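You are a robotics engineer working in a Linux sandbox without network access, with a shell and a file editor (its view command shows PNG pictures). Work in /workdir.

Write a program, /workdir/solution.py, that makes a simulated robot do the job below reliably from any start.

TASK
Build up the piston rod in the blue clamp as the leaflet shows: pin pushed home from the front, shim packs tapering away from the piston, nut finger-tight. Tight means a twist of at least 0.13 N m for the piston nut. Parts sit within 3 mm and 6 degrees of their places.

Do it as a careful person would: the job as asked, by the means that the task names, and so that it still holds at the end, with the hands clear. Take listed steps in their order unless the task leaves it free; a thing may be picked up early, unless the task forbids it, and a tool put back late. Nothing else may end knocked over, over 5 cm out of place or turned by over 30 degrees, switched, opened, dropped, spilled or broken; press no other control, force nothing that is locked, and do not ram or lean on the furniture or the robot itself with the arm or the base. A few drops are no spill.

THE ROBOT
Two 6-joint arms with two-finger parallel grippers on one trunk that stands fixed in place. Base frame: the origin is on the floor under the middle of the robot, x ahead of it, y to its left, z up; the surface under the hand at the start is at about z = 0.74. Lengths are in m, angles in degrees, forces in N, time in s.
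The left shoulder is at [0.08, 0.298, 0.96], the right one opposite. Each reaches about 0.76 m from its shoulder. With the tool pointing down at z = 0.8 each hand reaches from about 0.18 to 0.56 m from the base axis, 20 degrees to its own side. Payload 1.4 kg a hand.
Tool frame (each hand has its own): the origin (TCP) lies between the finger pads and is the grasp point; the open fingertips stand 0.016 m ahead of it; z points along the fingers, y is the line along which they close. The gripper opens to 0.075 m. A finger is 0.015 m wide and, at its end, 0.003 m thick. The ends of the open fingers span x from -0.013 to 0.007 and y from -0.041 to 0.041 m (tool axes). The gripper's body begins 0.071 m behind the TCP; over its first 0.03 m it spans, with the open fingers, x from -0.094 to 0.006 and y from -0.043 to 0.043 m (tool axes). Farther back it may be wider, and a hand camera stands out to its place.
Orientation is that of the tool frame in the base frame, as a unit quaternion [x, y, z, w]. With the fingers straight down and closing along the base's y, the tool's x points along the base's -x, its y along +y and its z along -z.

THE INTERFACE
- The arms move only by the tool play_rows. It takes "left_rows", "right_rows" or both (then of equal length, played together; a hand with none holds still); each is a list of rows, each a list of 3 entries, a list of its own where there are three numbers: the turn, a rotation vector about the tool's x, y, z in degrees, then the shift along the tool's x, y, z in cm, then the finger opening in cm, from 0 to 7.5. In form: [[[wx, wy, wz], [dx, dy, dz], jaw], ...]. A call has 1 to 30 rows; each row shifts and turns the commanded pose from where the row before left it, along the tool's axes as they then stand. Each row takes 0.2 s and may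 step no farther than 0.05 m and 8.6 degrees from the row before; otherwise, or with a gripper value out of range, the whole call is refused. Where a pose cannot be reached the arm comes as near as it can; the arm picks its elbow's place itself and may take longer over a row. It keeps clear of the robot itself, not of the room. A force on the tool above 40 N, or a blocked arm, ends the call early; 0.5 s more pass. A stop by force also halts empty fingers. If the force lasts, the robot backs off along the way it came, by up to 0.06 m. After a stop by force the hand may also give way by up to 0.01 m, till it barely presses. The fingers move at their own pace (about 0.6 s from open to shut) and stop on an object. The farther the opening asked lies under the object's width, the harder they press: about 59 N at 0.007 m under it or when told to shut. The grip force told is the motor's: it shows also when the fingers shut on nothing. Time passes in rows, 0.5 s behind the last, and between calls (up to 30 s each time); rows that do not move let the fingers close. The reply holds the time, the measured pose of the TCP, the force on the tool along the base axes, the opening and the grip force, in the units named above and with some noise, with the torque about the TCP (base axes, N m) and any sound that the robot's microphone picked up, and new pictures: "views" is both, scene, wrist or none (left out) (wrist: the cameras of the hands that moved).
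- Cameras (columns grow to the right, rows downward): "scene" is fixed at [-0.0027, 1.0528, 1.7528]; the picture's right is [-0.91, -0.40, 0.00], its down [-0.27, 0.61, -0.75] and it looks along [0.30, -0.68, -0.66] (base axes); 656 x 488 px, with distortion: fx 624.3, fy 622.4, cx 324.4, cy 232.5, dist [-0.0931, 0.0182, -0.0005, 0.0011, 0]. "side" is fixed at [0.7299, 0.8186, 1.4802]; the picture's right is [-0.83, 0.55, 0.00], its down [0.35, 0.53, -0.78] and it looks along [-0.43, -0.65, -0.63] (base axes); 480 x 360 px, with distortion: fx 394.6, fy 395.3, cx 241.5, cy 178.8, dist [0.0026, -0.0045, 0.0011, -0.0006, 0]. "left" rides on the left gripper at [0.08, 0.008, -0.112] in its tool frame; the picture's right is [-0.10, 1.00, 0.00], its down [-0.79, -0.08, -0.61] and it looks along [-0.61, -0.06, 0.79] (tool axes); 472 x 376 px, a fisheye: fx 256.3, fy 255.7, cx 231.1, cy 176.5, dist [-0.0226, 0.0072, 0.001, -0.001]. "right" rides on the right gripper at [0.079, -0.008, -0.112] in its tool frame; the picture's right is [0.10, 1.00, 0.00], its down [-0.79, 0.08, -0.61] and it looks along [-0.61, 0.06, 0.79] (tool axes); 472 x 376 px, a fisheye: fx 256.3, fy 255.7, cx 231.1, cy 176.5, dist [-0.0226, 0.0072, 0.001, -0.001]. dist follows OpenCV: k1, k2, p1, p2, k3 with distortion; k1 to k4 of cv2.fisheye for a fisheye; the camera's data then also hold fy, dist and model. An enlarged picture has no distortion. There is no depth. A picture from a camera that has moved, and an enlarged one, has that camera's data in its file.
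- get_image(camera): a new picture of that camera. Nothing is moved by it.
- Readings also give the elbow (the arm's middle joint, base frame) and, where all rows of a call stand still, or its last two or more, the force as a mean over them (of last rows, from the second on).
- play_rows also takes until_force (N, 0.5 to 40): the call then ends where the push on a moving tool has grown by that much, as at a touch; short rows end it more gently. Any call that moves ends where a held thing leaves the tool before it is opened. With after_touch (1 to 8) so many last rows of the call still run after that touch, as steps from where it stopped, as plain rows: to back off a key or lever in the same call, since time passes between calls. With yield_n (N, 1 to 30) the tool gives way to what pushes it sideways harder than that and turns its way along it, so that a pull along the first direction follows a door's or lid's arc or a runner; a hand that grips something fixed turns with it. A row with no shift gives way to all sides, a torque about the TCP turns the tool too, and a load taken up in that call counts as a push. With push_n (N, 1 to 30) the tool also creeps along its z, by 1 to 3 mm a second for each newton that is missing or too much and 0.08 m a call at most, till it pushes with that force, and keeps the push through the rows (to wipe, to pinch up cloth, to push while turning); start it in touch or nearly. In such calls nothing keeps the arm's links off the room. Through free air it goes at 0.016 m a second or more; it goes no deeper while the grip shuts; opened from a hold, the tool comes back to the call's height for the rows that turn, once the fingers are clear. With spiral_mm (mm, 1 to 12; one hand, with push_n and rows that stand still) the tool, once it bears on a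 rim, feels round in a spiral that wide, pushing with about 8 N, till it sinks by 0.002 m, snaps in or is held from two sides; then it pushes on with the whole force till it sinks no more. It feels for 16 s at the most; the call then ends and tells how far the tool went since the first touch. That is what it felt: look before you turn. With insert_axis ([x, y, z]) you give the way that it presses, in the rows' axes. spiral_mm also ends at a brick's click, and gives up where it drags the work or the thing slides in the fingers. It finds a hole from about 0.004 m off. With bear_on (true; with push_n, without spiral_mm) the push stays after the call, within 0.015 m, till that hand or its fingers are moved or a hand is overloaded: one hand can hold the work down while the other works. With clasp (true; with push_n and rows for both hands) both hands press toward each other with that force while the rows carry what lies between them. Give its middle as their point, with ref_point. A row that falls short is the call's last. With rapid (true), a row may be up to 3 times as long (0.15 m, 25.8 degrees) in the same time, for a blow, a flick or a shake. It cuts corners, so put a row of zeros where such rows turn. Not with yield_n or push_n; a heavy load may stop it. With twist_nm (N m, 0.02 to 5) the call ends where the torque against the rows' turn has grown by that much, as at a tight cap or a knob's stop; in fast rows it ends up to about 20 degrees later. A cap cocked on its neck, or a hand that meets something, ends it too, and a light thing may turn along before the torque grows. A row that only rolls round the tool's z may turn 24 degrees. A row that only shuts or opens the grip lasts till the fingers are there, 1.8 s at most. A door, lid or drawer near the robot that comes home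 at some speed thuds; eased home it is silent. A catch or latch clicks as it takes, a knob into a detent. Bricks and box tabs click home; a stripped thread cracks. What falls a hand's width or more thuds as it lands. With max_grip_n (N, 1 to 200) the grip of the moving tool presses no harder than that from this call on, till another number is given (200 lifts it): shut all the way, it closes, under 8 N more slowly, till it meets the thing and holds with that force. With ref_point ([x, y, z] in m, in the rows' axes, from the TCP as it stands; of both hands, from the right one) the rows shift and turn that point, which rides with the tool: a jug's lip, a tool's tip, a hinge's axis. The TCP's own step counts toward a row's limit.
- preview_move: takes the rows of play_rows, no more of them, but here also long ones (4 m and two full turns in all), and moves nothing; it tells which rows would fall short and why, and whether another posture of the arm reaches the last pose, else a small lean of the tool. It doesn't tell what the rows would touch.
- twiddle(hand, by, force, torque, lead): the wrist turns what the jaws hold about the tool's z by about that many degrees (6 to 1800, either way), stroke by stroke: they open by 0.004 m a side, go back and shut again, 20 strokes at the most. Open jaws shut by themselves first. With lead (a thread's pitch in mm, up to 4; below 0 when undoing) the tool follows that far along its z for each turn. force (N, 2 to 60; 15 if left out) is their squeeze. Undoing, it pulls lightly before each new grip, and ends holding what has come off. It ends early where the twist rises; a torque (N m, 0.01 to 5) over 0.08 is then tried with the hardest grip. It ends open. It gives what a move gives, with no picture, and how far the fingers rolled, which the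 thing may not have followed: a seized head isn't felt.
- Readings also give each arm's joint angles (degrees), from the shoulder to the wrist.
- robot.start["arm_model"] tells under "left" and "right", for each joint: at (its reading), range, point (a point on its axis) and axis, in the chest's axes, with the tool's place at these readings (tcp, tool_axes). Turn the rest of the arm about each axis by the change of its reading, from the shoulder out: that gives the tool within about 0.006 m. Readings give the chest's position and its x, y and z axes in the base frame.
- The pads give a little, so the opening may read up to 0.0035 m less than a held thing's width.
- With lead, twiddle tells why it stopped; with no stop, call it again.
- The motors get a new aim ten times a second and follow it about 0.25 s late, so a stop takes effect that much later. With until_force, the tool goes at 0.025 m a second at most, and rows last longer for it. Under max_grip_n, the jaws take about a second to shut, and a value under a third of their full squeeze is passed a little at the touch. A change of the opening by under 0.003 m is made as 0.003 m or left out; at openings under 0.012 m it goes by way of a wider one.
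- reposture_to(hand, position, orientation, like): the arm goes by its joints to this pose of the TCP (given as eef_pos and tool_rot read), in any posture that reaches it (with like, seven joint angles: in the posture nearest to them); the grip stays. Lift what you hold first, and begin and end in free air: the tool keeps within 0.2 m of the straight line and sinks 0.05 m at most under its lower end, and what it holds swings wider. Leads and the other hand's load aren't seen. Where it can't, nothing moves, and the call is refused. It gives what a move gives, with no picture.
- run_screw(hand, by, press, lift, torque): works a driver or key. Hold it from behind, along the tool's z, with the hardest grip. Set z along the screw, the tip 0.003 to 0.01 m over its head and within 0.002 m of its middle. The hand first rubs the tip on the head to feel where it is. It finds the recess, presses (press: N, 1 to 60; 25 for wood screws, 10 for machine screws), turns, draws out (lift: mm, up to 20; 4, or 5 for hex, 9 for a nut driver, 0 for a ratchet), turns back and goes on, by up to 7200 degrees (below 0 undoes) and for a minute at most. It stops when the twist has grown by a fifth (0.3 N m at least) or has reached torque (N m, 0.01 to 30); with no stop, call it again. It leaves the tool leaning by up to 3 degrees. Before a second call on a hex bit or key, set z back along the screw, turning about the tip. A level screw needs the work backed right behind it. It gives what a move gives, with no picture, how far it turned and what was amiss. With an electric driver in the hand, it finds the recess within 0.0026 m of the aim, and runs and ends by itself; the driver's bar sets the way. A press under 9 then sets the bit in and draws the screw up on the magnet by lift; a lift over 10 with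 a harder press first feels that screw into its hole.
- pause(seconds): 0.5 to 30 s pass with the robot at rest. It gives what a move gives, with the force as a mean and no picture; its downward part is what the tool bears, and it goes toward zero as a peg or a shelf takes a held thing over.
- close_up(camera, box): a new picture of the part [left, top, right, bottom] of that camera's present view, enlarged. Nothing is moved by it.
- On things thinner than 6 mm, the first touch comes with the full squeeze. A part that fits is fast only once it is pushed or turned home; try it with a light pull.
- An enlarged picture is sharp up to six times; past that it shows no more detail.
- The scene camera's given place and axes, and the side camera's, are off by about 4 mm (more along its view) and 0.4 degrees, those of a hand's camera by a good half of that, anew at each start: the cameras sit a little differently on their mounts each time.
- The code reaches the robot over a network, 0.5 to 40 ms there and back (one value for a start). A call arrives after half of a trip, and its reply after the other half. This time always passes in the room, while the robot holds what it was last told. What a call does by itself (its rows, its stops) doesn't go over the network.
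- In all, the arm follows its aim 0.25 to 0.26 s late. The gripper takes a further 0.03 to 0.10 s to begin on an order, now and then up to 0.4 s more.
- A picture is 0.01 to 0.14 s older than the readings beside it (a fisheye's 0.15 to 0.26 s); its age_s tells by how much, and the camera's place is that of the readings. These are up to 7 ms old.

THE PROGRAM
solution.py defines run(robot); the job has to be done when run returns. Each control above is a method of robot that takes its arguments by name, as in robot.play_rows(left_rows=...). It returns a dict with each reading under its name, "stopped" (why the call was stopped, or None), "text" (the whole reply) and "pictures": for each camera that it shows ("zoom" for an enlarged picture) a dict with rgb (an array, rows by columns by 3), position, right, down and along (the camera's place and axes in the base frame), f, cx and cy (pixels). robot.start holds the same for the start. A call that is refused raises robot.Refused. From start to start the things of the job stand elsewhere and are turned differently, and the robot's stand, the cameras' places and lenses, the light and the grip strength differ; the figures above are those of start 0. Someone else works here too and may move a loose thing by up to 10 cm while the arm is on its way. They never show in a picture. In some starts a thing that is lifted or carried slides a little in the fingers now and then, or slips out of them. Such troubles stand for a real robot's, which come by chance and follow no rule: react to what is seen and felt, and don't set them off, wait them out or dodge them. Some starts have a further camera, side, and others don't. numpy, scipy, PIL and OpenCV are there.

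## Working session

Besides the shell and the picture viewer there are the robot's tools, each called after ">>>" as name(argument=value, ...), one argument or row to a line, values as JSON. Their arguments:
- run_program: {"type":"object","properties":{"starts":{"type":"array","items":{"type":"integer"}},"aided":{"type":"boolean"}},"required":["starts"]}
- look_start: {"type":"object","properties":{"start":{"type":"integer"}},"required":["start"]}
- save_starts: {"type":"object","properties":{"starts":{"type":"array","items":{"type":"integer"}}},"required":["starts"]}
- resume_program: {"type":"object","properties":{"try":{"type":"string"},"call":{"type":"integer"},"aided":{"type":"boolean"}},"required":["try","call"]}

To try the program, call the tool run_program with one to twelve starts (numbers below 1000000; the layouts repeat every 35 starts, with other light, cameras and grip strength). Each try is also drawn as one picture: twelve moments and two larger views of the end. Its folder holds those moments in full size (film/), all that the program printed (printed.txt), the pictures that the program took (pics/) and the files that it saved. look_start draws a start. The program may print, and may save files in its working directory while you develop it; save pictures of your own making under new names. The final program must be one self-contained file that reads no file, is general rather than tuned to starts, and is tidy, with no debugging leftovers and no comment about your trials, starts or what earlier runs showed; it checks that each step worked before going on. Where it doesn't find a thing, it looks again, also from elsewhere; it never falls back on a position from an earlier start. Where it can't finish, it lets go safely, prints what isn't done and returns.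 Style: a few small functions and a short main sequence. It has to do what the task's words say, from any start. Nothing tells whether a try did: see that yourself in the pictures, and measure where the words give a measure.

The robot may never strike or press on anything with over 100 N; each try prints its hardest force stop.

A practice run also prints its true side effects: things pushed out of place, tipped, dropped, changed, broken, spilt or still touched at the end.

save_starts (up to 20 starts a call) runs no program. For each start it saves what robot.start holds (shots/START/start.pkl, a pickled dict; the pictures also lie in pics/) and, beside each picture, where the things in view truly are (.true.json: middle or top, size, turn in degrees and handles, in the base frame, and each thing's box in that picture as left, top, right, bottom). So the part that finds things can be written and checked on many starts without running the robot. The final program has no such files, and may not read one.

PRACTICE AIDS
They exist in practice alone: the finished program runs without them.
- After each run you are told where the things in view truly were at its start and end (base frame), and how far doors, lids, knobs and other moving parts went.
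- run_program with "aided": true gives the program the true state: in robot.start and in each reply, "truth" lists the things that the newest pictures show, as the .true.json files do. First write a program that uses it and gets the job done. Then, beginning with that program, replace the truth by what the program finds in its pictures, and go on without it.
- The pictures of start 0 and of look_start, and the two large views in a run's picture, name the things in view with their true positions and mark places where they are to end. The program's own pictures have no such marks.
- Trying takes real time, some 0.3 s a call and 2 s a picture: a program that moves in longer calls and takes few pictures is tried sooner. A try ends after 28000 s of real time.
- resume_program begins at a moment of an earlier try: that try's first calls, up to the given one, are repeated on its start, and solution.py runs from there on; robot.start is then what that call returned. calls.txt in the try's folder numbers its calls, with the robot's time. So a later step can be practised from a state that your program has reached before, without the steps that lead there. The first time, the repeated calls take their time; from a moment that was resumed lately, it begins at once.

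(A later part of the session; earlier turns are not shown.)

```bash
cd /workdir/dev/src; cat c_shapes.py d_arm.py
```

```text
# ------------------------------------------------------------------ shapes

BLOCK, POCKET = np.array([0.022, 0.028, 0.060]), np.array([0.0105, 0.0125])
PIN_HEIGHT = 0.046


def clamp_shape(eye):
    """The clamp, from the middle of its foot; the pin goes in along x."""
    edges = [circle(level(bolt, 0.011), 0.00745, 16) for bolt in oblong(0.039, 0.059)]
    edges += [prism(oblong(0.05, 0.07), 0, 0.0095, eye), prism(oblong(*BLOCK[:2] - 2e-4), 0.01, BLOCK[2], eye),
              polygon(oblong(*POCKET), BLOCK[2], 6), circle([-BLOCK[0], 0, PIN_HEIGHT], 0.0049, 12, (EY, UP))]
    return unhidden(np.vstack(edges), eye, BLOCK * [-1, -1, 0], BLOCK)


def see_clamp(view, guess):
    """The clamp's pose in an enlarged picture, or None."""
    middle, area = blob(is_blue(view.rgb))
    if area < 500:
        return None
    guess = guess + (view.on_plane(middle, TABLE + 0.04) - guess(UP * 0.04))
    toward, pivot = unit(guess.p - view.pose.p), Pose(UP * 0.04)
    tries = [guess @ pivot @ Pose(guess.R.T @ toward * far, turn(guess.R.T @ toward * roll)) @ pivot.inv
             for far in np.linspace(-0.036, 0.036, 7) for roll in (-5, -2.5, 0, 2.5, 5)]
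    pose = search(view, clamp_shape, tries, 0.006)
    for reach in (9, 4):
        pose, share = fit(view, clamp_shape, pose, [5] * 3 + [0.02] * 3, reach)
    return pose if share > 0.55 else None


def fingers_shape(width):
    """The outline of both fingertips in the tool's frame."""
    tip = [[-0.0187, 0, -0.001], [-0.003, 0, 0.016], [0.007, 0, 0.016], [0.007, 0.0025, 0.016], [0.007, 0.006, -0.002]]
    ends = [(np.array(tip) + EY * width / 2) * [1, side, 1] for side in (1, -1)]
    outline = np.vstack([line(a, b, 8) for end in ends for a, b in zip(end, end[1:])])
    return lambda eye: outline


SEAT, SHOULDER, TIP, POCKET_DEPTH = 0.035, 0.159, 0.203, 0.026
EYE, KNOB, PIN_LENGTH = np.array([0.010, 0.012, 0.028]), 0.030, 0.048
PIN = [piece[:, [2, 0, 1]] for piece in (puck(22, -30, 0, 2.2), turned((9.5, 0), (9.5, 44.8), (5.3, 48)))]


def eye_shape(eye, length=0.055):
    """The rod's lower end, from the middle of its foot; the cross hole lies along x."""
    neck = silhouette([puck(20.2, 28, 33.8, 0.3), turned((14, 34), (14, 158))], eye, 0.0025)
    hole = circle([np.sign(eye[0]) * EYE[0], 0, 0.012], 0.0053, 12, (EY, UP))
    block = unhidden(prism(oblong(*EYE[:2]), 0, EYE[2], eye), eye, EYE * [-1, -1, 0], EYE)
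    block = unhidden(block, eye, [-0.0085, -0.0085, 0], [0.0085, 0.0085, SEAT + 0.01])
    return np.vstack([block, hole, neck[(neck[:, 2] < length) & (neck[:, 2] > 0.029)]])


def stand_shape(eye):
    """The rod's lower end in the socket of its stand."""
    rod, socket = eye_shape(eye), np.array([0.0150, 0.0164, 0.0171])
    return np.vstack([unhidden(rod, eye, socket * [-1, -1, -1], socket), prism(oblong(*socket[:2]), -0.0017, socket[2], eye)])


def tip_shape(covered):
    """The rod's upper end, from its tip, as far as it stands out of what is built up."""
    pieces = [turned((14, -100), (14, -44.8), (12.4, -44)), turned((10, -44), (10, -14)),
              turned((9.7, -14), (9.7, -1), (7.8, 0))]

    def shape(eye):
        outline = silhouette(pieces, eye, 0.001)
        return outline[outline[:, 2] > max(covered + 0.004, 0.145) - TIP]
    return shape


def pin_shape(eye):
    """The pin, from the front of its knob; it points along x."""
    return np.vstack([silhouette(PIN, eye), circle(EX * -KNOB, 0.0088, 24, (EY, UP))])


# -------------------------------------------------------------------- arms

OPEN, GRASP, GAZE = 0.075, np.array([0.002, 0, 0.0105]), np.array([-0.28, 0, 0.96])
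STIFFNESS = np.array([80, 80, 80, 15, 12, 10])


def hand_at(point, heading, lean):
    """The hand's pose with the middle of its pads at a point."""
    R = attitude(heading, lean)
    return Pose(point - R @ GRASP, R)


def lattice(low, high, step=0.011):
    axes = [np.linspace(a, b, int(np.ceil((b - a) / step)) + 1) for a, b in zip(low, high)]
    return np.stack(np.meshgrid(*axes), -1).reshape(-1, 3)


FINGER = np.vstack([lattice([back, 0, z], [0.007, thick, z]) for z, back, thick in [
    (0.016, -0.004, 0.003), (0.006, -0.013, 0.006), (-0.005, -0.023, 0.009), (-0.018, -0.035, 0.012),
    (-0.032, -0.048, 0.016), (-0.045, -0.072, 0.02), (-0.057, -0.094, 0.023), (-0.069, -0.094, 0.023)]])
BODY = np.vstack([lattice([-0.094, -0.043, -0.09], [0.006, 0.043, -0.071]),
                  lattice([-0.074, -0.03, -0.15], [-0.014, 0.03, -0.1], 0.015),
                  lattice([-0.005, -0.02, -0.133], [0.098, 0.02, -0.112], 0.015)])


class Solid:
    """An upright block with rounded corners that stands on the table."""

    def __init__(self, pose, top, radius=0.0, half=(0, 0)):
        self.pose, self.top, self.radius, self.half = pose, top, radius, np.array(half)

    def distance(self, points):
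        out = abs(self.pose.inv(points)[:, :2]) - self.half
        aside = norm(np.maximum(out, 0), axis=1) + np.minimum(out.max(1), 0) - self.radius
        return np.maximum(aside, points[:, 2] - self.top)


TRUNK = [Solid(Pose(), 0.857, half=(0.162, 0.44))] + [Solid(Pose([0.06, y, 0]), 0.99, 0.09) for y in (-0.3, 0.3)]
TOP = Solid(Pose([0.7, 0, 0]), TABLE, half=(0.6, 1.0))
HEADROOM = Solid(Pose([0.7, 0, 0]), 0.976, half=(0.4, 1.0))
UNKNOWN = Solid(Pose([0.6, 0, 0]), 0.95, half=(0.4, 1.0))


def reachable(q, spare=0):
    return bool((q > LOW + spare).all() and (q < HIGH - spare).all() and q[2] > STRETCHED + spare)


def between(a, b, step):
    """Postures on the way from a to b, a coarse choice first."""
    way = np.linspace(a, b, int(np.ceil(abs(b - a).max() / step)) + 1)[1:]
    return np.vstack([way[4::8], np.delete(way, np.s_[4::8], 0)])


class Arm:
    """One arm. Poses are true ones: the readings, corrected by the joint offsets found in calibration."""

    def __init__(self, robot, name, side):
        self.robot, self.name, self.side, self.jaw = robot, name, side, OPEN
        self.root = self.nominal = np.array([0.06, 0.3 * side, 0.96])
        self.offsets, self.skew, self.part, self.held = np.zeros(6), Pose(), None, None
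        self.note(robot.start)
        self.aim = self.read
        self.lens = robot.start["pictures"].get(name) or robot.get_image(camera=name)["pictures"][name]
        self.mount = self.read.inv @ camera_pose(self.lens)

    def note(self, reply):
        self.width, self.force, self.torque = (np.array(reply[self.name + key]) for key in ("_grip_width", "_contact_force", "_torque"))
        self.read = Pose(reply[self.name + "_eef_pos"], Rotation.from_quat(reply[self.name + "_tool_rot"]).as_matrix())
        if self.part and (self.width < 0.5 * self.part.width or "left the tool" in (reply.get("stopped") or "")):
            self.part.astray = True
            self.part, self.aim = None, self.read
            raise Trouble("it slipped out of the fingers")
        return reply

    @property
    def load(self):
        """The corners of the part that is held, in the tool's frame."""
        return self.held(np.vstack(self.part.pieces)[::3]) if self.part else np.zeros((0, 3))

    @property
    def joints(self):
        return joints_for(self.nominal, self.read) + self.offsets

    @property
    def tool(self):
        return self.pose_at(self.joints)

    def pose_at(self, q):
        return chain(self.root, q)[0]

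    def posture(self, tool):
        return joints_for(self.root, tool)

    def as_read(self, tool):
        return chain(self.nominal, self.posture(tool) - self.offsets)[0]

    def clearance(self, q, solids, jaw=None, load=None):
        """How near the arm and its load come to a solid or the robot's trunk, or the hand's body to the table."""
        tool, links = chain(self.root, q)
        finger = FINGER + EY * (jaw or max(self.jaw, self.width)) / 2
        hand = np.vstack([BODY, finger, finger * [1, -1, 1], self.load if load is None else load])
        limbs = np.vstack([np.linspace(links[1], links[2], 12), np.linspace(links[2], links[3], 4)])
        points, girth = np.vstack([tool(hand), limbs]), np.r_[np.zeros(len(hand)), [0.04] * 11, [0.058] * 5]
        lowest, as_read = (points[:, 2] - girth).min(), chain(self.nominal, q - self.offsets)[0](hand)
        gaps = [solid.distance(points) - girth for solid in solids if solid.top > lowest - 0.04]
        return np.concatenate(gaps + [solid.distance(as_read) for solid in TRUNK] + [points[:len(BODY), 2] - TABLE - 0.003]).min()

    def play(self, poses, **options):
        """Commands these poses, one a row. Tells why it was stopped, if it was."""
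        for first in range(0, len(poses), 30):
            batch = poses[first:first + 30]
            steps = [a.inv @ b for a, b in zip([self.aim] + batch, batch)]
            rows = [[turn_of(step.R).round(5).tolist(), (step.p * 100).round(5).tolist(), self.jaw * 100] for step in steps]
            reply = self.note(self.robot.play_rows(**{self.name + "_rows": rows}, **options))
            self.aim = self.read if reply["stopped"] or "out of reach" in reply["text"] else batch[-1]
            if reply["stopped"]:
                return reply["stopped"]

    def follow(self, path):
        """Goes through a list of postures, keeping the lead that makes up for the weight of a load."""
        sag = UP * np.clip(self.aim.p[2] - self.read.p[2], 0, 0.03 * bool(self.part))
        poses, last = [], joints_for(self.nominal, self.aim + -sag)
        for q in np.clip(np.array(path) - self.offsets, LOW, HIGH):
            if abs(q - last).max() > 0.01:
                fine = [chain(self.nominal, a)[0] for a in np.linspace(last, q, 9)]
                steps = [a.inv @ b for a, b in zip(fine, fine[1:])]
                count = 8 * max(max(norm(step.p) / 0.046, norm(turn_of(step.R)) / 7.5) for step in steps)
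                poses += [chain(self.nominal, a)[0] + sag for a in np.linspace(last, q, int(count) + 2)[1:]]
                last = q
        return self.play(poses)

    def shift(self, way, spin=np.zeros(3), pace=0.01, **options):
        """Moves the command along a straight line."""
        shares = np.linspace(0, 1, int(max(norm(way) / pace, norm(spin) / 5)) + 2)[1:]
        return self.play([Pose(self.aim.p + way * s, turn(spin * s) @ self.aim.R) for s in shares], **options)

    def move(self, goal, **options):
        """Goes straight to a pose, keeping the lead that the command has over the soft joints."""
        goal = self.as_read(goal)
        spin = turn_of(goal.R @ self.read.R.T)
        return self.shift(goal.p - self.read.p, spin * (norm(spin) > 0.6), **options)

    def settle(self, goal, within):
        """Repeats a move until friction leaves the hand near enough. Tells whether nothing kept it away."""
        lead = self.aim.p - self.read.p
        for _ in range(8):
            stopped = self.move(goal)
            miss, strain = norm((self.tool.p - goal.p) * [1, 1, 0.5]), self.aim.p - self.read.p - lead
            if not stopped and norm(strain) > 0.025 and miss > 0.004:
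                self.shift(-strain)
                break
            if stopped or miss < within:
                break
        return miss < within + 0.003

    def glide(self, goal, step):
        """Goes straight to a pose in steps, each of which makes up for the sideways error of the last."""
        axis = unit(goal.p - self.tool.p)
        for _ in range(int(norm(goal.p - self.tool.p) / step) + 8):
            left = (goal.p - self.tool.p) @ axis
            if left < 0.001 or self.move(goal + axis * -max(left - step, 0)):
                return

    def bracing(self, axis):
        """The sideways lead that keeps the soft arm from skidding, for each unit by which it presses along an axis."""
        tool, q = self.tool, self.joints
        levers = np.array([self.pose_at(q + nudge).p - tool.p for nudge in np.eye(6) / 10])
        give = levers.T / STIFFNESS @ levers @ axis
        return 0.8 * (give / (give @ axis) - axis)

    def stir(self, axis, radius):
        """Feels round in a circle."""
        angles, across = np.arange(1, 16) * 0.6, np.linalg.svd([axis])[2][1:]
        loop = radius * np.interp(angles, [0, 1.8, 8, 9.6], [0, 1, 1, 0]) * [np.cos(angles), np.sin(angles)]
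        return self.play([self.aim + aside for aside in loop.T @ across] + [self.aim])

    def slide(self, goal, axis, lead, stirs=(), press=0.0):
        """Pushes along an axis toward a pose. Where the command runs ahead by lead, it feels round with each
        of the stirs in turn, and then eases off but for press. Gives what is left of the way."""
        start, asked, braced, stirs, bracing = self.tool.p, 0, 0, list(stirs), self.bracing(axis)
        while True:
            gap, done = goal.p - self.tool.p, (self.tool.p - start) @ axis
            left, aside, lag = gap @ axis, gap - gap @ axis * axis, asked - done
            if left < 0.0012 or (lag > lead and not (stirs and left > 0.003)):
                break
            more = 0 if lag > lead else min(left + 0.001, 0.003 if done < 0.008 or lag > 0.003 else 0.012)
            brace = max(lag + more * (lag > 0.003) - 0.002, 0)
            way = axis * more + bracing * (brace - braced) + aside * (1 - 0.0012 / max(norm(aside), 0.0012))
            asked, braced = asked + more, brace
            if self.shift(way, pace=0.0065) or (not more and self.stir(axis, stirs.pop(0))):
                return (goal.p - self.tool.p) @ axis
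        if lag > 0.004 + press:
            self.shift(axis * (0.002 + press - lag) + bracing * (press - braced))
        return left

    def back_off(self):
        self.shift(unit(level(self.tool.R[:, 2], 0)) * -0.04 + UP * 0.04, pace=0.015)

    def swing(self, centre, lean, heading, step=20, **options):
        """Sets the jaws, then turns to a heading about the upright through centre, by step degrees a row."""
        start = bearing(self.tool.R[:, 2])
        headings = np.linspace(start, heading, int(abs(heading - start) / (step + 0.5)) + 2)[1:]
        return self.play([self.aim] + [self.as_read(hand_at(centre, h, lean)) for h in headings], rapid=True, **options)

    def grip(self, jaw, force=200):
        self.jaw = jaw
        self.play([self.aim] * 3, max_grip_n=force)

    def release(self, jaw):
        self.part = None
        self.grip(jaw)

    def ascent(self, q, height, radius):
        """The postures on a straight way up to a height and to a radius from the shoulder, as far as the arm allows."""
        tool = self.pose_at(q)
        out = level(tool.p - self.root, 0)
        for r in np.arange(radius or norm(out), 0.15, -0.02):
            way = unit(out) * (r - norm(out)) + UP * max(0, height - tool.p[2])
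            if reachable(self.posture(tool + way)):
                shares = np.linspace(0, 1, int(np.ceil(norm(way) / 0.08)) + 1)
                return [np.clip(self.posture(tool + way * share), LOW, HIGH) for share in shares]
        return [q]

    def route(self, goal, solids):
        """A short way to a posture that keeps clear of the solids: up, across and down."""
        ends = [(q, self.clearance(q, solids) - 0.004) for q in (self.joints, goal)]
        ups, downs = ({tuple(map(tuple, self.ascent(q, height, radius))) for radius in (None, 0.42, 0.3)
                       for height in (0, 0.83, 0.88, 0.95, 1.03, 1.08, 1.14)} for q, _ in ends)
        ways = sorted((up + down[::-1] for up in ups for down in downs), key=lambda way: abs(np.diff(way, axis=0)).max(1).sum())

        @functools.cache
        def is_clear(a, b, margin):
            return all(self.clearance(q, solids) > min([margin] + [least + 0.001 * abs(q - end).max() for end, least in ends])
                       for q in between(np.array(a), np.array(b), 2.0))

        for margin, way in itertools.product((0.03, 0.015, 0.006), ways):
            if all(is_clear(a, b, margin) for a, b in zip(way, way[1:])):
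                return way[1:]
        raise Trouble("no clear way for the %s arm" % self.name)

    def travel(self, goal, solids):
        if self.follow(self.route(self.posture(goal), solids + [TOP])):
            raise Trouble("the %s arm met something on its way" % self.name)

    def park(self, solids):
        home = Pose([0.22, 0.42 * self.side, 1.03], attitude(30 * self.side, 20))
        if norm(self.tool.p - home.p) > 0.04:
            self.travel(home, solids)

    def look(self, point, half, behind=False):
        """An enlarged picture of what lies within half (m) of a point, which may be behind the hand and its load."""
        self.note(self.robot.pause(seconds=0.5))
        camera, size = self.tool @ self.skew @ self.mount, np.array(self.lens["rgb"].shape[1::-1])
        reach = np.clip(self.lens["f"] * half / norm(point - camera.p), 30, 180)
        middle = np.clip(View(self.lens, camera).project(point), reach, size - reach)
        box = [int(v) for v in np.r_[middle - reach, middle + reach]]
        view = View(self.robot.close_up(camera=self.name, box=box)["pictures"]["zoom"], camera)
        finger = FINGER[FINGER[:, 2] > -0.05] + EY * self.width / 2
        for corners in (finger, finger * [1, -1, 1], self.load) if behind else ():
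            view.hide(self.tool(corners))
        return view


# ------------------------------------------------------------- calibration

def find_fingertips(arm):
    """Corrects the hand camera's place by where it sees the fingertips."""
    view = arm.look(arm.tool(UP * 0.016), 0.055)
    pose, share = locate(view, fingers_shape(arm.width), arm.tool, [0.05] * 3 + [0.004] * 3)
    #~ log('tips',fmt(arm.tool.inv@pose),round(share,2))
    if share > 0.7:
        arm.mount = arm.mount + -arm.tool.inv(pose.p)
    return share > 0.7


def viewpoints(arm, target, banks=(0,)):
    """The postures, high above the table, from which the target is in plain view, steepest first."""
    outward = bearing(target - arm.root)
    for lean, aside, bank, height in itertools.product(range(-15, 46, 10), (0, 20, -20, 45, -45, 70, -70), banks, (1.13, 1.08)):
        R = attitude(outward + aside, lean, bank)
        tool = Pose(target + R @ GAZE * (height - target[2]) / (R @ GAZE)[2] - R @ arm.mount.p, R)
        q = arm.posture(tool)
        if reachable(q, 4) and tool.p[0] > 0.2 and tool.p[1] * arm.side > -0.1 and arm.clearance(q, [HEADROOM], OPEN) > 0.02:
            yield q


def varied(postures, count):
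    """Some postures that are as unlike as can be."""
    chosen = postures[:1]
    while len(chosen) < min(count, len(postures)):
        chosen.append(max(postures, key=lambda q: min(norm((q - c) * [2, 2, 1.5, 1, 1, 0.6]) for c in chosen)))
    return chosen


def calibrate(arms, sightings, clamp):
    """Finds the arms' joint offsets and roots at which all sightings of the clamp agree. Gives the clamp's pose."""
    doubt = np.tile([0.7, 1, 1, 4, 4, 4, 7, 7, 2, 0.3, 0.3, 0.3], 2)

    def unpack(x):
        for arm, errors in zip(arms, x[:24].reshape(2, 12)):
            arm.offsets, arm.root, arm.skew = errors[:6], arm.nominal + errors[6:9] / 1000, Pose(R=turn(errors[9:]))
        return Pose(level(x[24:] / 1000, TABLE), turn(UP * x[26]))

    def misfit(x):
        home, errors = unpack(x).inv, [x[:24] / doubt]
        for arm, q, seen in sightings:
            error = home @ arm.pose_at(q + arm.offsets) @ arm.skew @ arm.mount @ seen
            errors.append(np.r_[1000 * error(UP * 0.03) - UP * 30, 4 * turn_of(error.R)])
        return np.concatenate(errors)

    return unpack(least_squares(misfit, np.r_[np.zeros(24), clamp.p[:2] * 1000, 0], loss="soft_l1").x)


def rough_clamp(pictures):
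    """Where the largest blue thing stands."""
    grid = lattice([0.25, -0.2, 0.785], [0.7, 0.25, 0.785], 0.003)
    grid = grid.reshape(-1, len(np.unique(grid[:, 0])), 3)
    votes = sum(cv2.blur(is_blue(View(picture).colours(grid)).astype(np.float32), (17, 19)) for picture in pictures.values())
    return Pose(level(grid[np.unravel_index(votes.argmax(), votes.shape)], TABLE))


def measure_arms(arms, clamp):
    """Lets each arm view the clamp from all round, and calibrates by that. Gives the clamp's pose."""
    sightings = []
    for arm in arms:
        fingers_seen, count = False, len(sightings)
        for q in varied([q for q in viewpoints(arm, clamp(UP * 0.03), (0, 15, -15)) if abs(q[5]) < 70], 8):
            arm.travel(arm.pose_at(q), [UNKNOWN])
            fingers_seen = fingers_seen or find_fingertips(arm)
            view = arm.look(clamp(UP * 0.03), 0.115)
            seen = see_clamp(view, clamp)
            if seen:
                sightings.append((arm, arm.joints - arm.offsets, view.pose.inv @ seen))
                clamp = calibrate(arms, sightings, clamp)
        arm.park([UNKNOWN])
        #~ log('cal',arm.name,fingers_seen,len(sightings)-count,clamp.p,arm.offsets.round(1))
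        if len(sightings) < count + 3:
            raise Trouble("the clamp was not found")
    #~ log('cal worst',np.max([abs(np.r_[e(UP*.03)*1000-UP*30,turn_of(e.R)]) for e in [clamp.inv@arm.pose_at(q+arm.offsets)@arm.skew@arm.mount@seen for arm,q,seen in sightings]],0).round(1))
    return clamp
```

```bash
cd /workdir/dev/src; cat e_parts.py f_find.py
```

```text
# ------------------------------------------------------------------- parts

PEG, SOFT = TABLE + 0.022, 8


class Part:
    """A thing to be fitted. Sizes are given in mm; pose is where it was last seen, and astray tells that it may
    have fallen. It goes along way, by depth from its first touch, to its home, which is reckoned from the rod's
    tip or from the clamp. It can rest with its axis at the given tilts."""

    ringed, on_rod, spins, all_spins, rolls, symmetries = True, True, (0,), (0,), (0,), None
    leans, way, axis, sunk = (45, 40, 50, 35, 52, 30, 56, 25, 20), -UP, UP, 0.006
    floors = (TABLE + 0.003, PEG - 0.004, TABLE + BLOCK[2])

    def __init__(self, name, diameter, height, bore, colour, rest=TABLE, squeeze=25, pieces=None, rims=None, under=None):
        self.name, self.colour, self.rest, self.squeeze = name, colour, rest, squeeze
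        self.pose, self.astray, self.on_stand, self.recess = None, False, rest > TABLE, 0
        self.radius, self.width, self.height = diameter / 2000, diameter / 1000, height / 1000
        self.pieces = pieces or [puck(diameter, 0, height)]
        self.rims = rims or [(diameter, height - 0.6), (diameter - 1.2, height), (bore, height)]
        self.sided, self.under = bool(under), under or [(d, height - z) for d, z in self.rims]
        self.face = np.array([d for d, z in self.rims if z > height - 0.3]) / 2000
        self.crown, self.core = UP * self.height, UP * min(self.height / 2, 0.0125)
        self.middle = self.bulk = self.crown / 2
        self.tilts = (0, 20, 45, 70, 90) + (110, 135, 160, 180) * self.sided

    def shape(self, eye):
        return np.vstack([silhouette(self.pieces, eye), near_arcs(self.rims if eye[2] > 0 else self.under, eye)])

    def resting(self, eye):
        return self.shape(eye)

    def fitted(self, eye):
        outline = self.shape(eye)
        return outline[outline[:, 2] > self.recess - 0.0002]

    def squeezed(self, width):
        """Its shape between the fingers."""
        squash = np.tile([1, min(1, (width + 0.0006) / self.width) if self.squeeze <= SOFT else 1, 1], 2)
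        return lambda eye: self.shape(eye / squash[:3]) * squash

    def off_colour(self, view, pose):
        return unlikeness(view.colours(pose(circle(self.crown, self.face.mean())[:, :3])).mean(0), self.colour)

    def corners(self, pose=None):
        return (pose or self.pose)(np.vstack(self.pieces))

    def laid(self, spot, R):
        """Its pose when it rests, turned by R, with its middle over a spot."""
        return Pose(level(spot - R @ self.middle, spot[2] - self.corners(Pose(R=R))[:, 2].min()), R)

    def righted(self, pose):
        """The same placement, told the right way up if both sides are alike."""
        return pose @ Pose(self.crown, turn(EX * 180)) if self.ringed and not self.sided and pose.R[2, 2] < 0 else pose

    @property
    def span(self):
        return norm(self.corners(Pose(-self.bulk)), axis=1).max()

    @property
    def erect(self):
        return abs(elevation(self.pose.R @ self.axis)) > 60

    @property
    def ready(self):
        """Whether it lies so that it can go straight to its place."""
        return elevation(self.pose.R[:, 2]) > 82

    @property
    def thin(self):
        """Whether the fingertips have to touch what it lies on."""
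        return not self.on_stand and self.height < 0.0075 and self.erect

    @property
    def hold(self):
        """The point that is taken between the pads."""
        core = self.pose(self.core)
        return level(core, max(core[2], self.corners()[:, 2].min() + (0.003 if self.on_stand else 0.0095)))

    def headings(self, outward):
        """The headings at which the fingers close across it."""
        return outward + np.arange(-130, 131, 10) if self.erect else bearing(self.pose.R @ self.axis) + np.array([0, 180])

    def awkwardness(self, axis, outward):
        """How much is left to do when it is set down with its axis so."""
        if not self.sided:
            return 90 - abs(elevation(axis))
        return min(90 - elevation(axis), 40 + abs(elevation(axis)) + angle_gap(bearing(-axis), outward) / 8)

    def stages(self, tool, held):
        """The stretches of its way, each from an edge on which it may catch, as far as the hand can go along."""
        c, s, hold = -tool.R[2, 2], -tool.R[2, 0], held.inv(GRASP)[2]
        room = min((0.0815 - 0.005 * s) / c, 0.096 * s + 0.0815 * c - 0.004) - 0.009 + hold
        end = min(self.depth - max(0.0115 - hold, 0.003), room)
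        return [(0, 0.008), (TIP - SHOULDER, end)] if end > TIP - SHOULDER else [(0, end)]

    def solid(self):
        corners = self.corners()
        middle = (corners.min(0) + corners.max(0)) / 2
        return Solid(Pose(middle), corners[:, 2].max(), norm((corners - middle)[:, :2], axis=1).max())

    def stand(self):
        """What it is kept on."""
        return [Solid(self.pose, PEG + 0.005, 0.008)]


class Spring(Part):
    spins = all_spins = range(0, 360, 30)
    rolls = (0, 90)
    turns = np.linspace(-2.35, 2.35, 140)
    path = np.c_[9.76 * np.cos(2 * np.pi * turns), 9.76 * np.sin(2 * np.pi * turns),
                 np.interp(turns, [-2.35, -1.47, 1.47, 2.35], [1.3, 2.85, 27.15, 28.7])] / 1000

    def shape(self, eye):
        return wire(self.path, 0.00174, eye)


class Nut(Part):
    spins, all_spins = range(-20, 31, 10), range(0, 60, 10)
    home, depth, seat = Pose(UP * -0.005), 0.005, Pose(UP * -0.012)

    def __init__(self):
        super().__init__("nut", 19.6, 9, (), (160, 140, 72), pieces=[puck(19.6, 0, 9, 0.9, 6)], rims=[(17, 9), (10, 9)])
        self.width = 0.017

    def shape(self, eye):
        if eye[2] < self.middle[2]:
            return self.shape(eye * [1, 1, -1] + self.crown) * [1, 1, -1, 1, 1, -1] + np.r_[self.crown, 0, 0, 0]
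        corners = circle(np.zeros(3), 0.001, 6)[:, :2]
        flanks = prism(9.8 * corners, 0.00085, 0.00815, eye, 9)
        flanks = flanks[(flanks[:, 2] < 0.008) | (flanks[:, :2] @ eye[:2] > 0)]
        return np.vstack([flanks, polygon(8.83 * corners, 0.009, 8), polygon(6.08 * corners, 0.009, 5)])

    def headings(self, outward):
        return bearing(self.pose.R[:, 0]) + np.arange(-150, 151, 60) if self.erect else super().headings(outward)

    def stages(self, tool, held):
        return [(0, self.depth)]


class Rod(Part):
    ringed, on_rod, spins, symmetries, sunk = False, False, (-6, -3, 0, 3, 6), (0, 180), 0.02
    home, depth, ready, thin = Pose(UP * (BLOCK[2] - POCKET_DEPTH)), POCKET_DEPTH, True, False
    shape = staticmethod(eye_shape)

    def __init__(self):
        pieces = [turned(*[(20 if z < 40 else 14, z) for z in range(0, 205, 12)], sides=8)]
        super().__init__("rod", 14, 204, 0, (175, 185, 202), TABLE + 0.01, squeeze=200, pieces=pieces)
        self.middle, self.bulk, self.core = UP * 0.025, UP * 0.02, UP * 0.066
        self.tilts, self.rolls, self.floors = (90,), (0, 90), (TABLE + 0.005,)

    @property
    def leans(self):
        return (57, 55, 60) if self.erect else (-33, -30, -27)

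    def resting(self, eye):
        return stand_shape(eye) if self.on_stand else eye_shape(eye, 0.13)

    def fitted(self, eye):
        outline = eye_shape(eye)
        return outline[outline[:, 2] > POCKET_DEPTH + 0.001]

    def off_colour(self, view, pose):
        return 0

    def awkwardness(self, axis, outward):
        return 3 * abs(elevation(axis)) + abs(angle_gap(bearing(axis), outward) - 95) / 4

    def stages(self, tool, held):
        return [(0, self.depth + 0.001)]

    def stand(self):
        return []


class Pin(Part):
    ringed, on_rod, spins, all_spins, symmetries = False, False, (-6, -3, 0, 3, 6), range(-180, 180, 8), (0,)
    leans, way, axis = (38, 42, 22, 19, 17), EX, EX
    home, depth, socket = Pose([-BLOCK[0], 0, PIN_HEIGHT]), PIN_LENGTH, Pose([0.009, 0.1, -0.022])
    shape = staticmethod(pin_shape)

    def __init__(self):
        super().__init__("pin", 22, 22, 0, (175, 55, 55), TABLE + 0.032, squeeze=200, pieces=PIN, rims=[(1, 22), (16, 22)])
        self.crown, self.middle, self.core = np.array([-0.015, 0, 0.009]), EX * 0.005, np.array([-0.023, 0, 0.003])
        self.bulk, self.tilts, self.floors = EX * -0.015, (5, 25, -20, -90), self.floors[:2]

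    @property
    def ready(self):
        return abs(elevation(self.pose.R[:, 0])) < 15

    def fitted(self, eye):
        outline = pin_shape(eye)
        return outline[outline[:, 0] < 0]

    def awkwardness(self, axis, outward):
        return 2 * abs(elevation(axis)) + angle_gap(bearing(axis), outward) / 4

    def stages(self, tool, held):
        return [(0, min(self.depth + 0.001, 0.081 - (tool.R @ [-0.096, 0, -0.0815])[0]))]

    def stand(self):
        return [Solid(self.pose @ Pose([0.009, 0.05, 0]), TABLE + 0.011, half=(0.05, 0.1)),
                Solid(self.pose @ self.socket, TABLE + 0.028, half=(0.015, 0.017)),
                Solid(self.pose @ Pose(EX * 0.005), TABLE + 0.026, half=(0.022, 0.012))]


def shims(name, diameter, colour):
    return Part(name, diameter, 2, (), colour, PEG, pieces=[puck(diameter, 0, 1.75, 0)], rims=[(diameter, 1.75), (9.9, 1.75)])


def rings():
    """What goes on the rod, in the leaflet's order."""
    black, blue, silver = (46, 49, 54), (50, 82, 175), (175, 185, 202)
    return [Part("bump washer", 38, 3, 15.9, black, PEG),
            Part("bump rubber", 36, 30, (), (205, 178, 118), squeeze=SOFT,
                 rims=[(36, 11.4), (31.3, 12), (23, 30), (15.8, 30)], under=[(34.8, 0), (15.8, 0)],
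                 pieces=[puck(36, 0, 11.9), turned((31.3, 12), (24.1, 29.4), (22.9, 30))]),
            Part("end cover", 46, 12, 15.9, (178, 64, 64), under=[(41.8, 0), (15.9, 0)],
                 pieces=[turned((41.8, 0), (43, 0.6), (46, 11.4), (44.8, 12))]),
            Part("seal head", 40, 22, (), silver, rims=[(28.6, 22), (38.8, 22), (40, 11.45), (40.7, 8.1)],
                 under=[(15.9, 0), (38.8, 0), (40, 11.45), (40.7, 8.1)], pieces=[puck(40, 0, 22), puck(40.7, 8.1, 11.4, 0.1)]),
            Part("rod seal", 26, 9, 16.5, (90, 125, 116), squeeze=SOFT),
            Part("seal keeper", 32, 3, 15.9, (182, 110, 67), PEG),
            Spring("spring", 23, 30, 16, (70, 95, 155), squeeze=15),
            Part("spring collar", 28, 9, 15.9, (222, 225, 230)),
            Part("stop plate", 30, 4, 11.3, (160, 146, 86), PEG),
            shims("small blue shims", 23, blue),
            shims("large blue shims", 35, blue),
            Part("piston", 40, 14, (), (90, 94, 102), rims=[(11.5, 14), (38.8, 14), (40.3, 3.1), (40.3, 11.1)]),
            shims("large silver shims", 35, silver),
            shims("medium silver shims", 28, silver),
            shims("small silver shims", 21, silver),
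            Part("nut washer", 19, 4, 11, black, PEG)]


def stacked(parts):
    """Gives the rings their homes. The seal sits in a recess, and the stop plate on the rod's shoulder."""
    top = SEAT
    for part in parts:
        part.recess = 0.004 * (part.name == "rod seal")
        top = SHOULDER if part.name == "stop plate" else top - part.recess
        part.home, part.depth, top = Pose(UP * (top - TIP)), TIP - top, top + part.height
    return parts


# ----------------------------------------------------------------- finding

TILE, CELL = 0.16, 0.0012


def overhead(view, z):
    """A view laid flat on a level plane: the points, their colours and whether they are seen."""
    points = lattice(level(view.target - TILE, z), level(view.target + TILE, z), CELL)
    points = points.reshape(int(np.sqrt(len(points))), -1, 3)
    pixels = view.project(points)
    return points, sample(view.soft, pixels), cv2.erode(sample(view.clear, pixels), np.ones((15, 15))) > 0


def peaks(score, least):
    return (score == cv2.dilate(score, np.ones((21, 21)))) & (score > least)


def likely_spots(view, part):
    """The spots in a view that look like the top of a part that lies as it was laid out, with their likelihoods."""
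    points, soft, seen = overhead(view, part.rest + part.crown[2])
    slant, (y, x) = slants(soft, 0.6), np.mgrid[-21:22, -21:22] * CELL + 1e-9
    r = np.hypot(x, y)
    rims = sum(np.exp(-((r - radius) / CELL) ** 2) for radius in part.face)
    face = abs(r - part.face.mean()) < np.ptp(part.face) * 0.4
    if part.ringed:
        edges = sum(cv2.filter2D(slant[..., k], -1, rims * way / r ** 2 / rims.sum()) for k, way in enumerate((x * x - y * y, 2 * x * y)))
    else:
        around = abs(r - 0.023) < 0.002
        edges = 0.8 - cv2.filter2D(1.0 * (unlikeness(soft ** 2 - 4, part.colour) < 2), -1, around / around.sum())
    score = edges - 0.12 * unlikeness(cv2.filter2D(soft ** 2 - 4, -1, face / face.sum()), part.colour) - 9.0 * ~seen
    best = peaks(score, 0.25)
    return [(likelihood, level(spot, part.rest), view) for likelihood, spot in zip(score[best], points[best])]


def sightings_of(views, part, plate):
    """Tries a part's outline at the likeliest spots beside the clamp's plate. Gives rows of score, part and pose."""
    tried, doubt = [], 0.002 + 0.5 * norm(part.crown[:2])
    for likelihood, spot, view in sorted((spot for view in views for spot in likely_spots(view, part)), key=lambda row: -row[0]):
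        if (len(tried) < 9 and sum(norm(spot - other) < 0.03 for other in tried) < 2
                and plate.distance(level(spot, TABLE)[None]) > 0.005):
            tried.append(spot)
            pose, share = locate(view, part.resting, Pose(spot), [0.7, 0.7, 8, doubt, doubt, 0.003], part.all_spins)
            stayed = bool(part.pose) and norm(pose.p - part.pose.p) < 0.012
            yield share + 0.5 * likelihood - 0.1 * part.off_colour(view, pose) + 0.1 * stayed, part, pose


def find_parts(views, parts, plate):
    """The poses of those parts that the views show lying as they were laid out."""
    sightings = sorted((row for part in parts for row in sightings_of(views, part, plate)), key=lambda row: -row[0])
    pegged, places, best = [pose.p for _, part, pose in sightings if part.rest == PEG][:12], [], {}
    for score, part, pose in sightings:
        if part.rest == PEG and len(pegged) > 6:
            score -= 0.3 * (norm(pose.p - np.median(pegged, 0)) > 0.2)
        place = next((k for k, p in enumerate(places) if norm((pose.p - p)[:2]) < 0.025), len(places))
        places += [pose.p] * (place == len(places))
        best.setdefault((parts.index(part), place), (score, Pose(level(pose.p, part.rest), pose.R)))
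        #~ DEBUG.append((part.name,score,pose))
    gains = np.zeros((len(parts), len(places)))
    for cell, (score, _) in best.items():
        gains[cell] = max(score - 0.75, 0)
    return {parts[i]: best[i, k][1] for i, k in zip(*linear_sum_assignment(-gains)) if gains[i, k] > 0}


def odd_spots(view, earlier, part):
    """The spots where something of a part's colour stands out, above all if an earlier view does not show it.
    Gives rows of weight, spot and the place that it was seen from."""
    (points, now, seen), (_, then, _) = overhead(view, TABLE + 0.01), overhead(earlier, TABLE + 0.01)
    then, play = then * np.median((now / then)[seen], 0), np.ones((7, 7))
    plain = cv2.medianBlur((now * 15).astype(np.uint8), 51) / 15
    odd, new = (np.clip(norm(now - usual, axis=2) - 0.3, 0, 1)
                for usual in (plain, np.clip(now, cv2.erode(then, play), cv2.dilate(then, play))))
    alike = np.exp(-(unlikeness(now ** 2 - 4, part.colour) / 3) ** 2)
    score = cv2.GaussianBlur(odd * (0.1 + new) * alike * seen, (0, 0), max(part.radius, 0.012) / CELL / 1.5)
    best = peaks(score, 0.02)
    return [(weight, spot, view.pose.p) for weight, spot in zip(score[best], points[best])]


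def crossing(views, points):
    """Where the lines of sight to these points, one for each view, come together."""
    rays = [unit(point - view.pose.p) for view, point in zip(views, points)]
    across = [np.eye(3) - 0.98 * np.outer(ray, ray) for ray in rays]
    return np.linalg.solve(sum(across), sum(a @ point for a, point in zip(across, points)))


def recognise(views, part, spot, eye):
    """How a part rests, in any way, near the line from eye through spot. Gives a score and the pose."""
    def placed(R, floor):
        height = part.laid(UP * floor, R)(part.bulk)[2]
        return Pose(spot + (eye - spot) * (height - spot[2]) / (eye[2] - spot[2]) - R @ part.bulk, R)

    found, step = [], min(15, 0.25 / min(part.span, 0.085))
    for view, tilt, spin, half in itertools.product(views, part.tilts, part.rolls, (0, 180)):
        headings, sway = (np.arange(half, half + 180, step), 10) if tilt % 180 else ([half], 1)
        tries = [placed(turn(UP * heading) @ turn(EY * tilt) @ turn(part.axis * spin), floor)
                 for heading in headings for floor in part.floors]
        pose = fit(view, part.resting, search(view, part.resting, tries, 0.015), [sway, sway, 10] + [0.008] * 3, 9)[0]
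        pose, share = locate(view, part.resting, pose, [sway / 2, sway / 2, 5] + [0.002] * 3, part.all_spins if part.ringed else (0,))
        fits = [(pose, share) if other is view or share < 0.4 else locate(other, part.resting, pose, [1] * 3 + [0.005] * 3) for other in views]
        score = np.mean([share for _, share in fits]) - 0.07 * part.off_colour(view, pose) + 0.04 * (sway == 1)
        middle = crossing(views, [pose(part.bulk) for pose, _ in fits])
        pose += middle - pose(part.bulk)
        found.append((score, part.righted(pose + UP * max(TABLE - part.corners(pose)[:, 2].min(), 0))))
        #~ DEBUG.append((tilt,spin,half,np.round([s for _,s in fits],2),found[-1]))
    return max(found, key=lambda row: row[0], default=(0, None))
```

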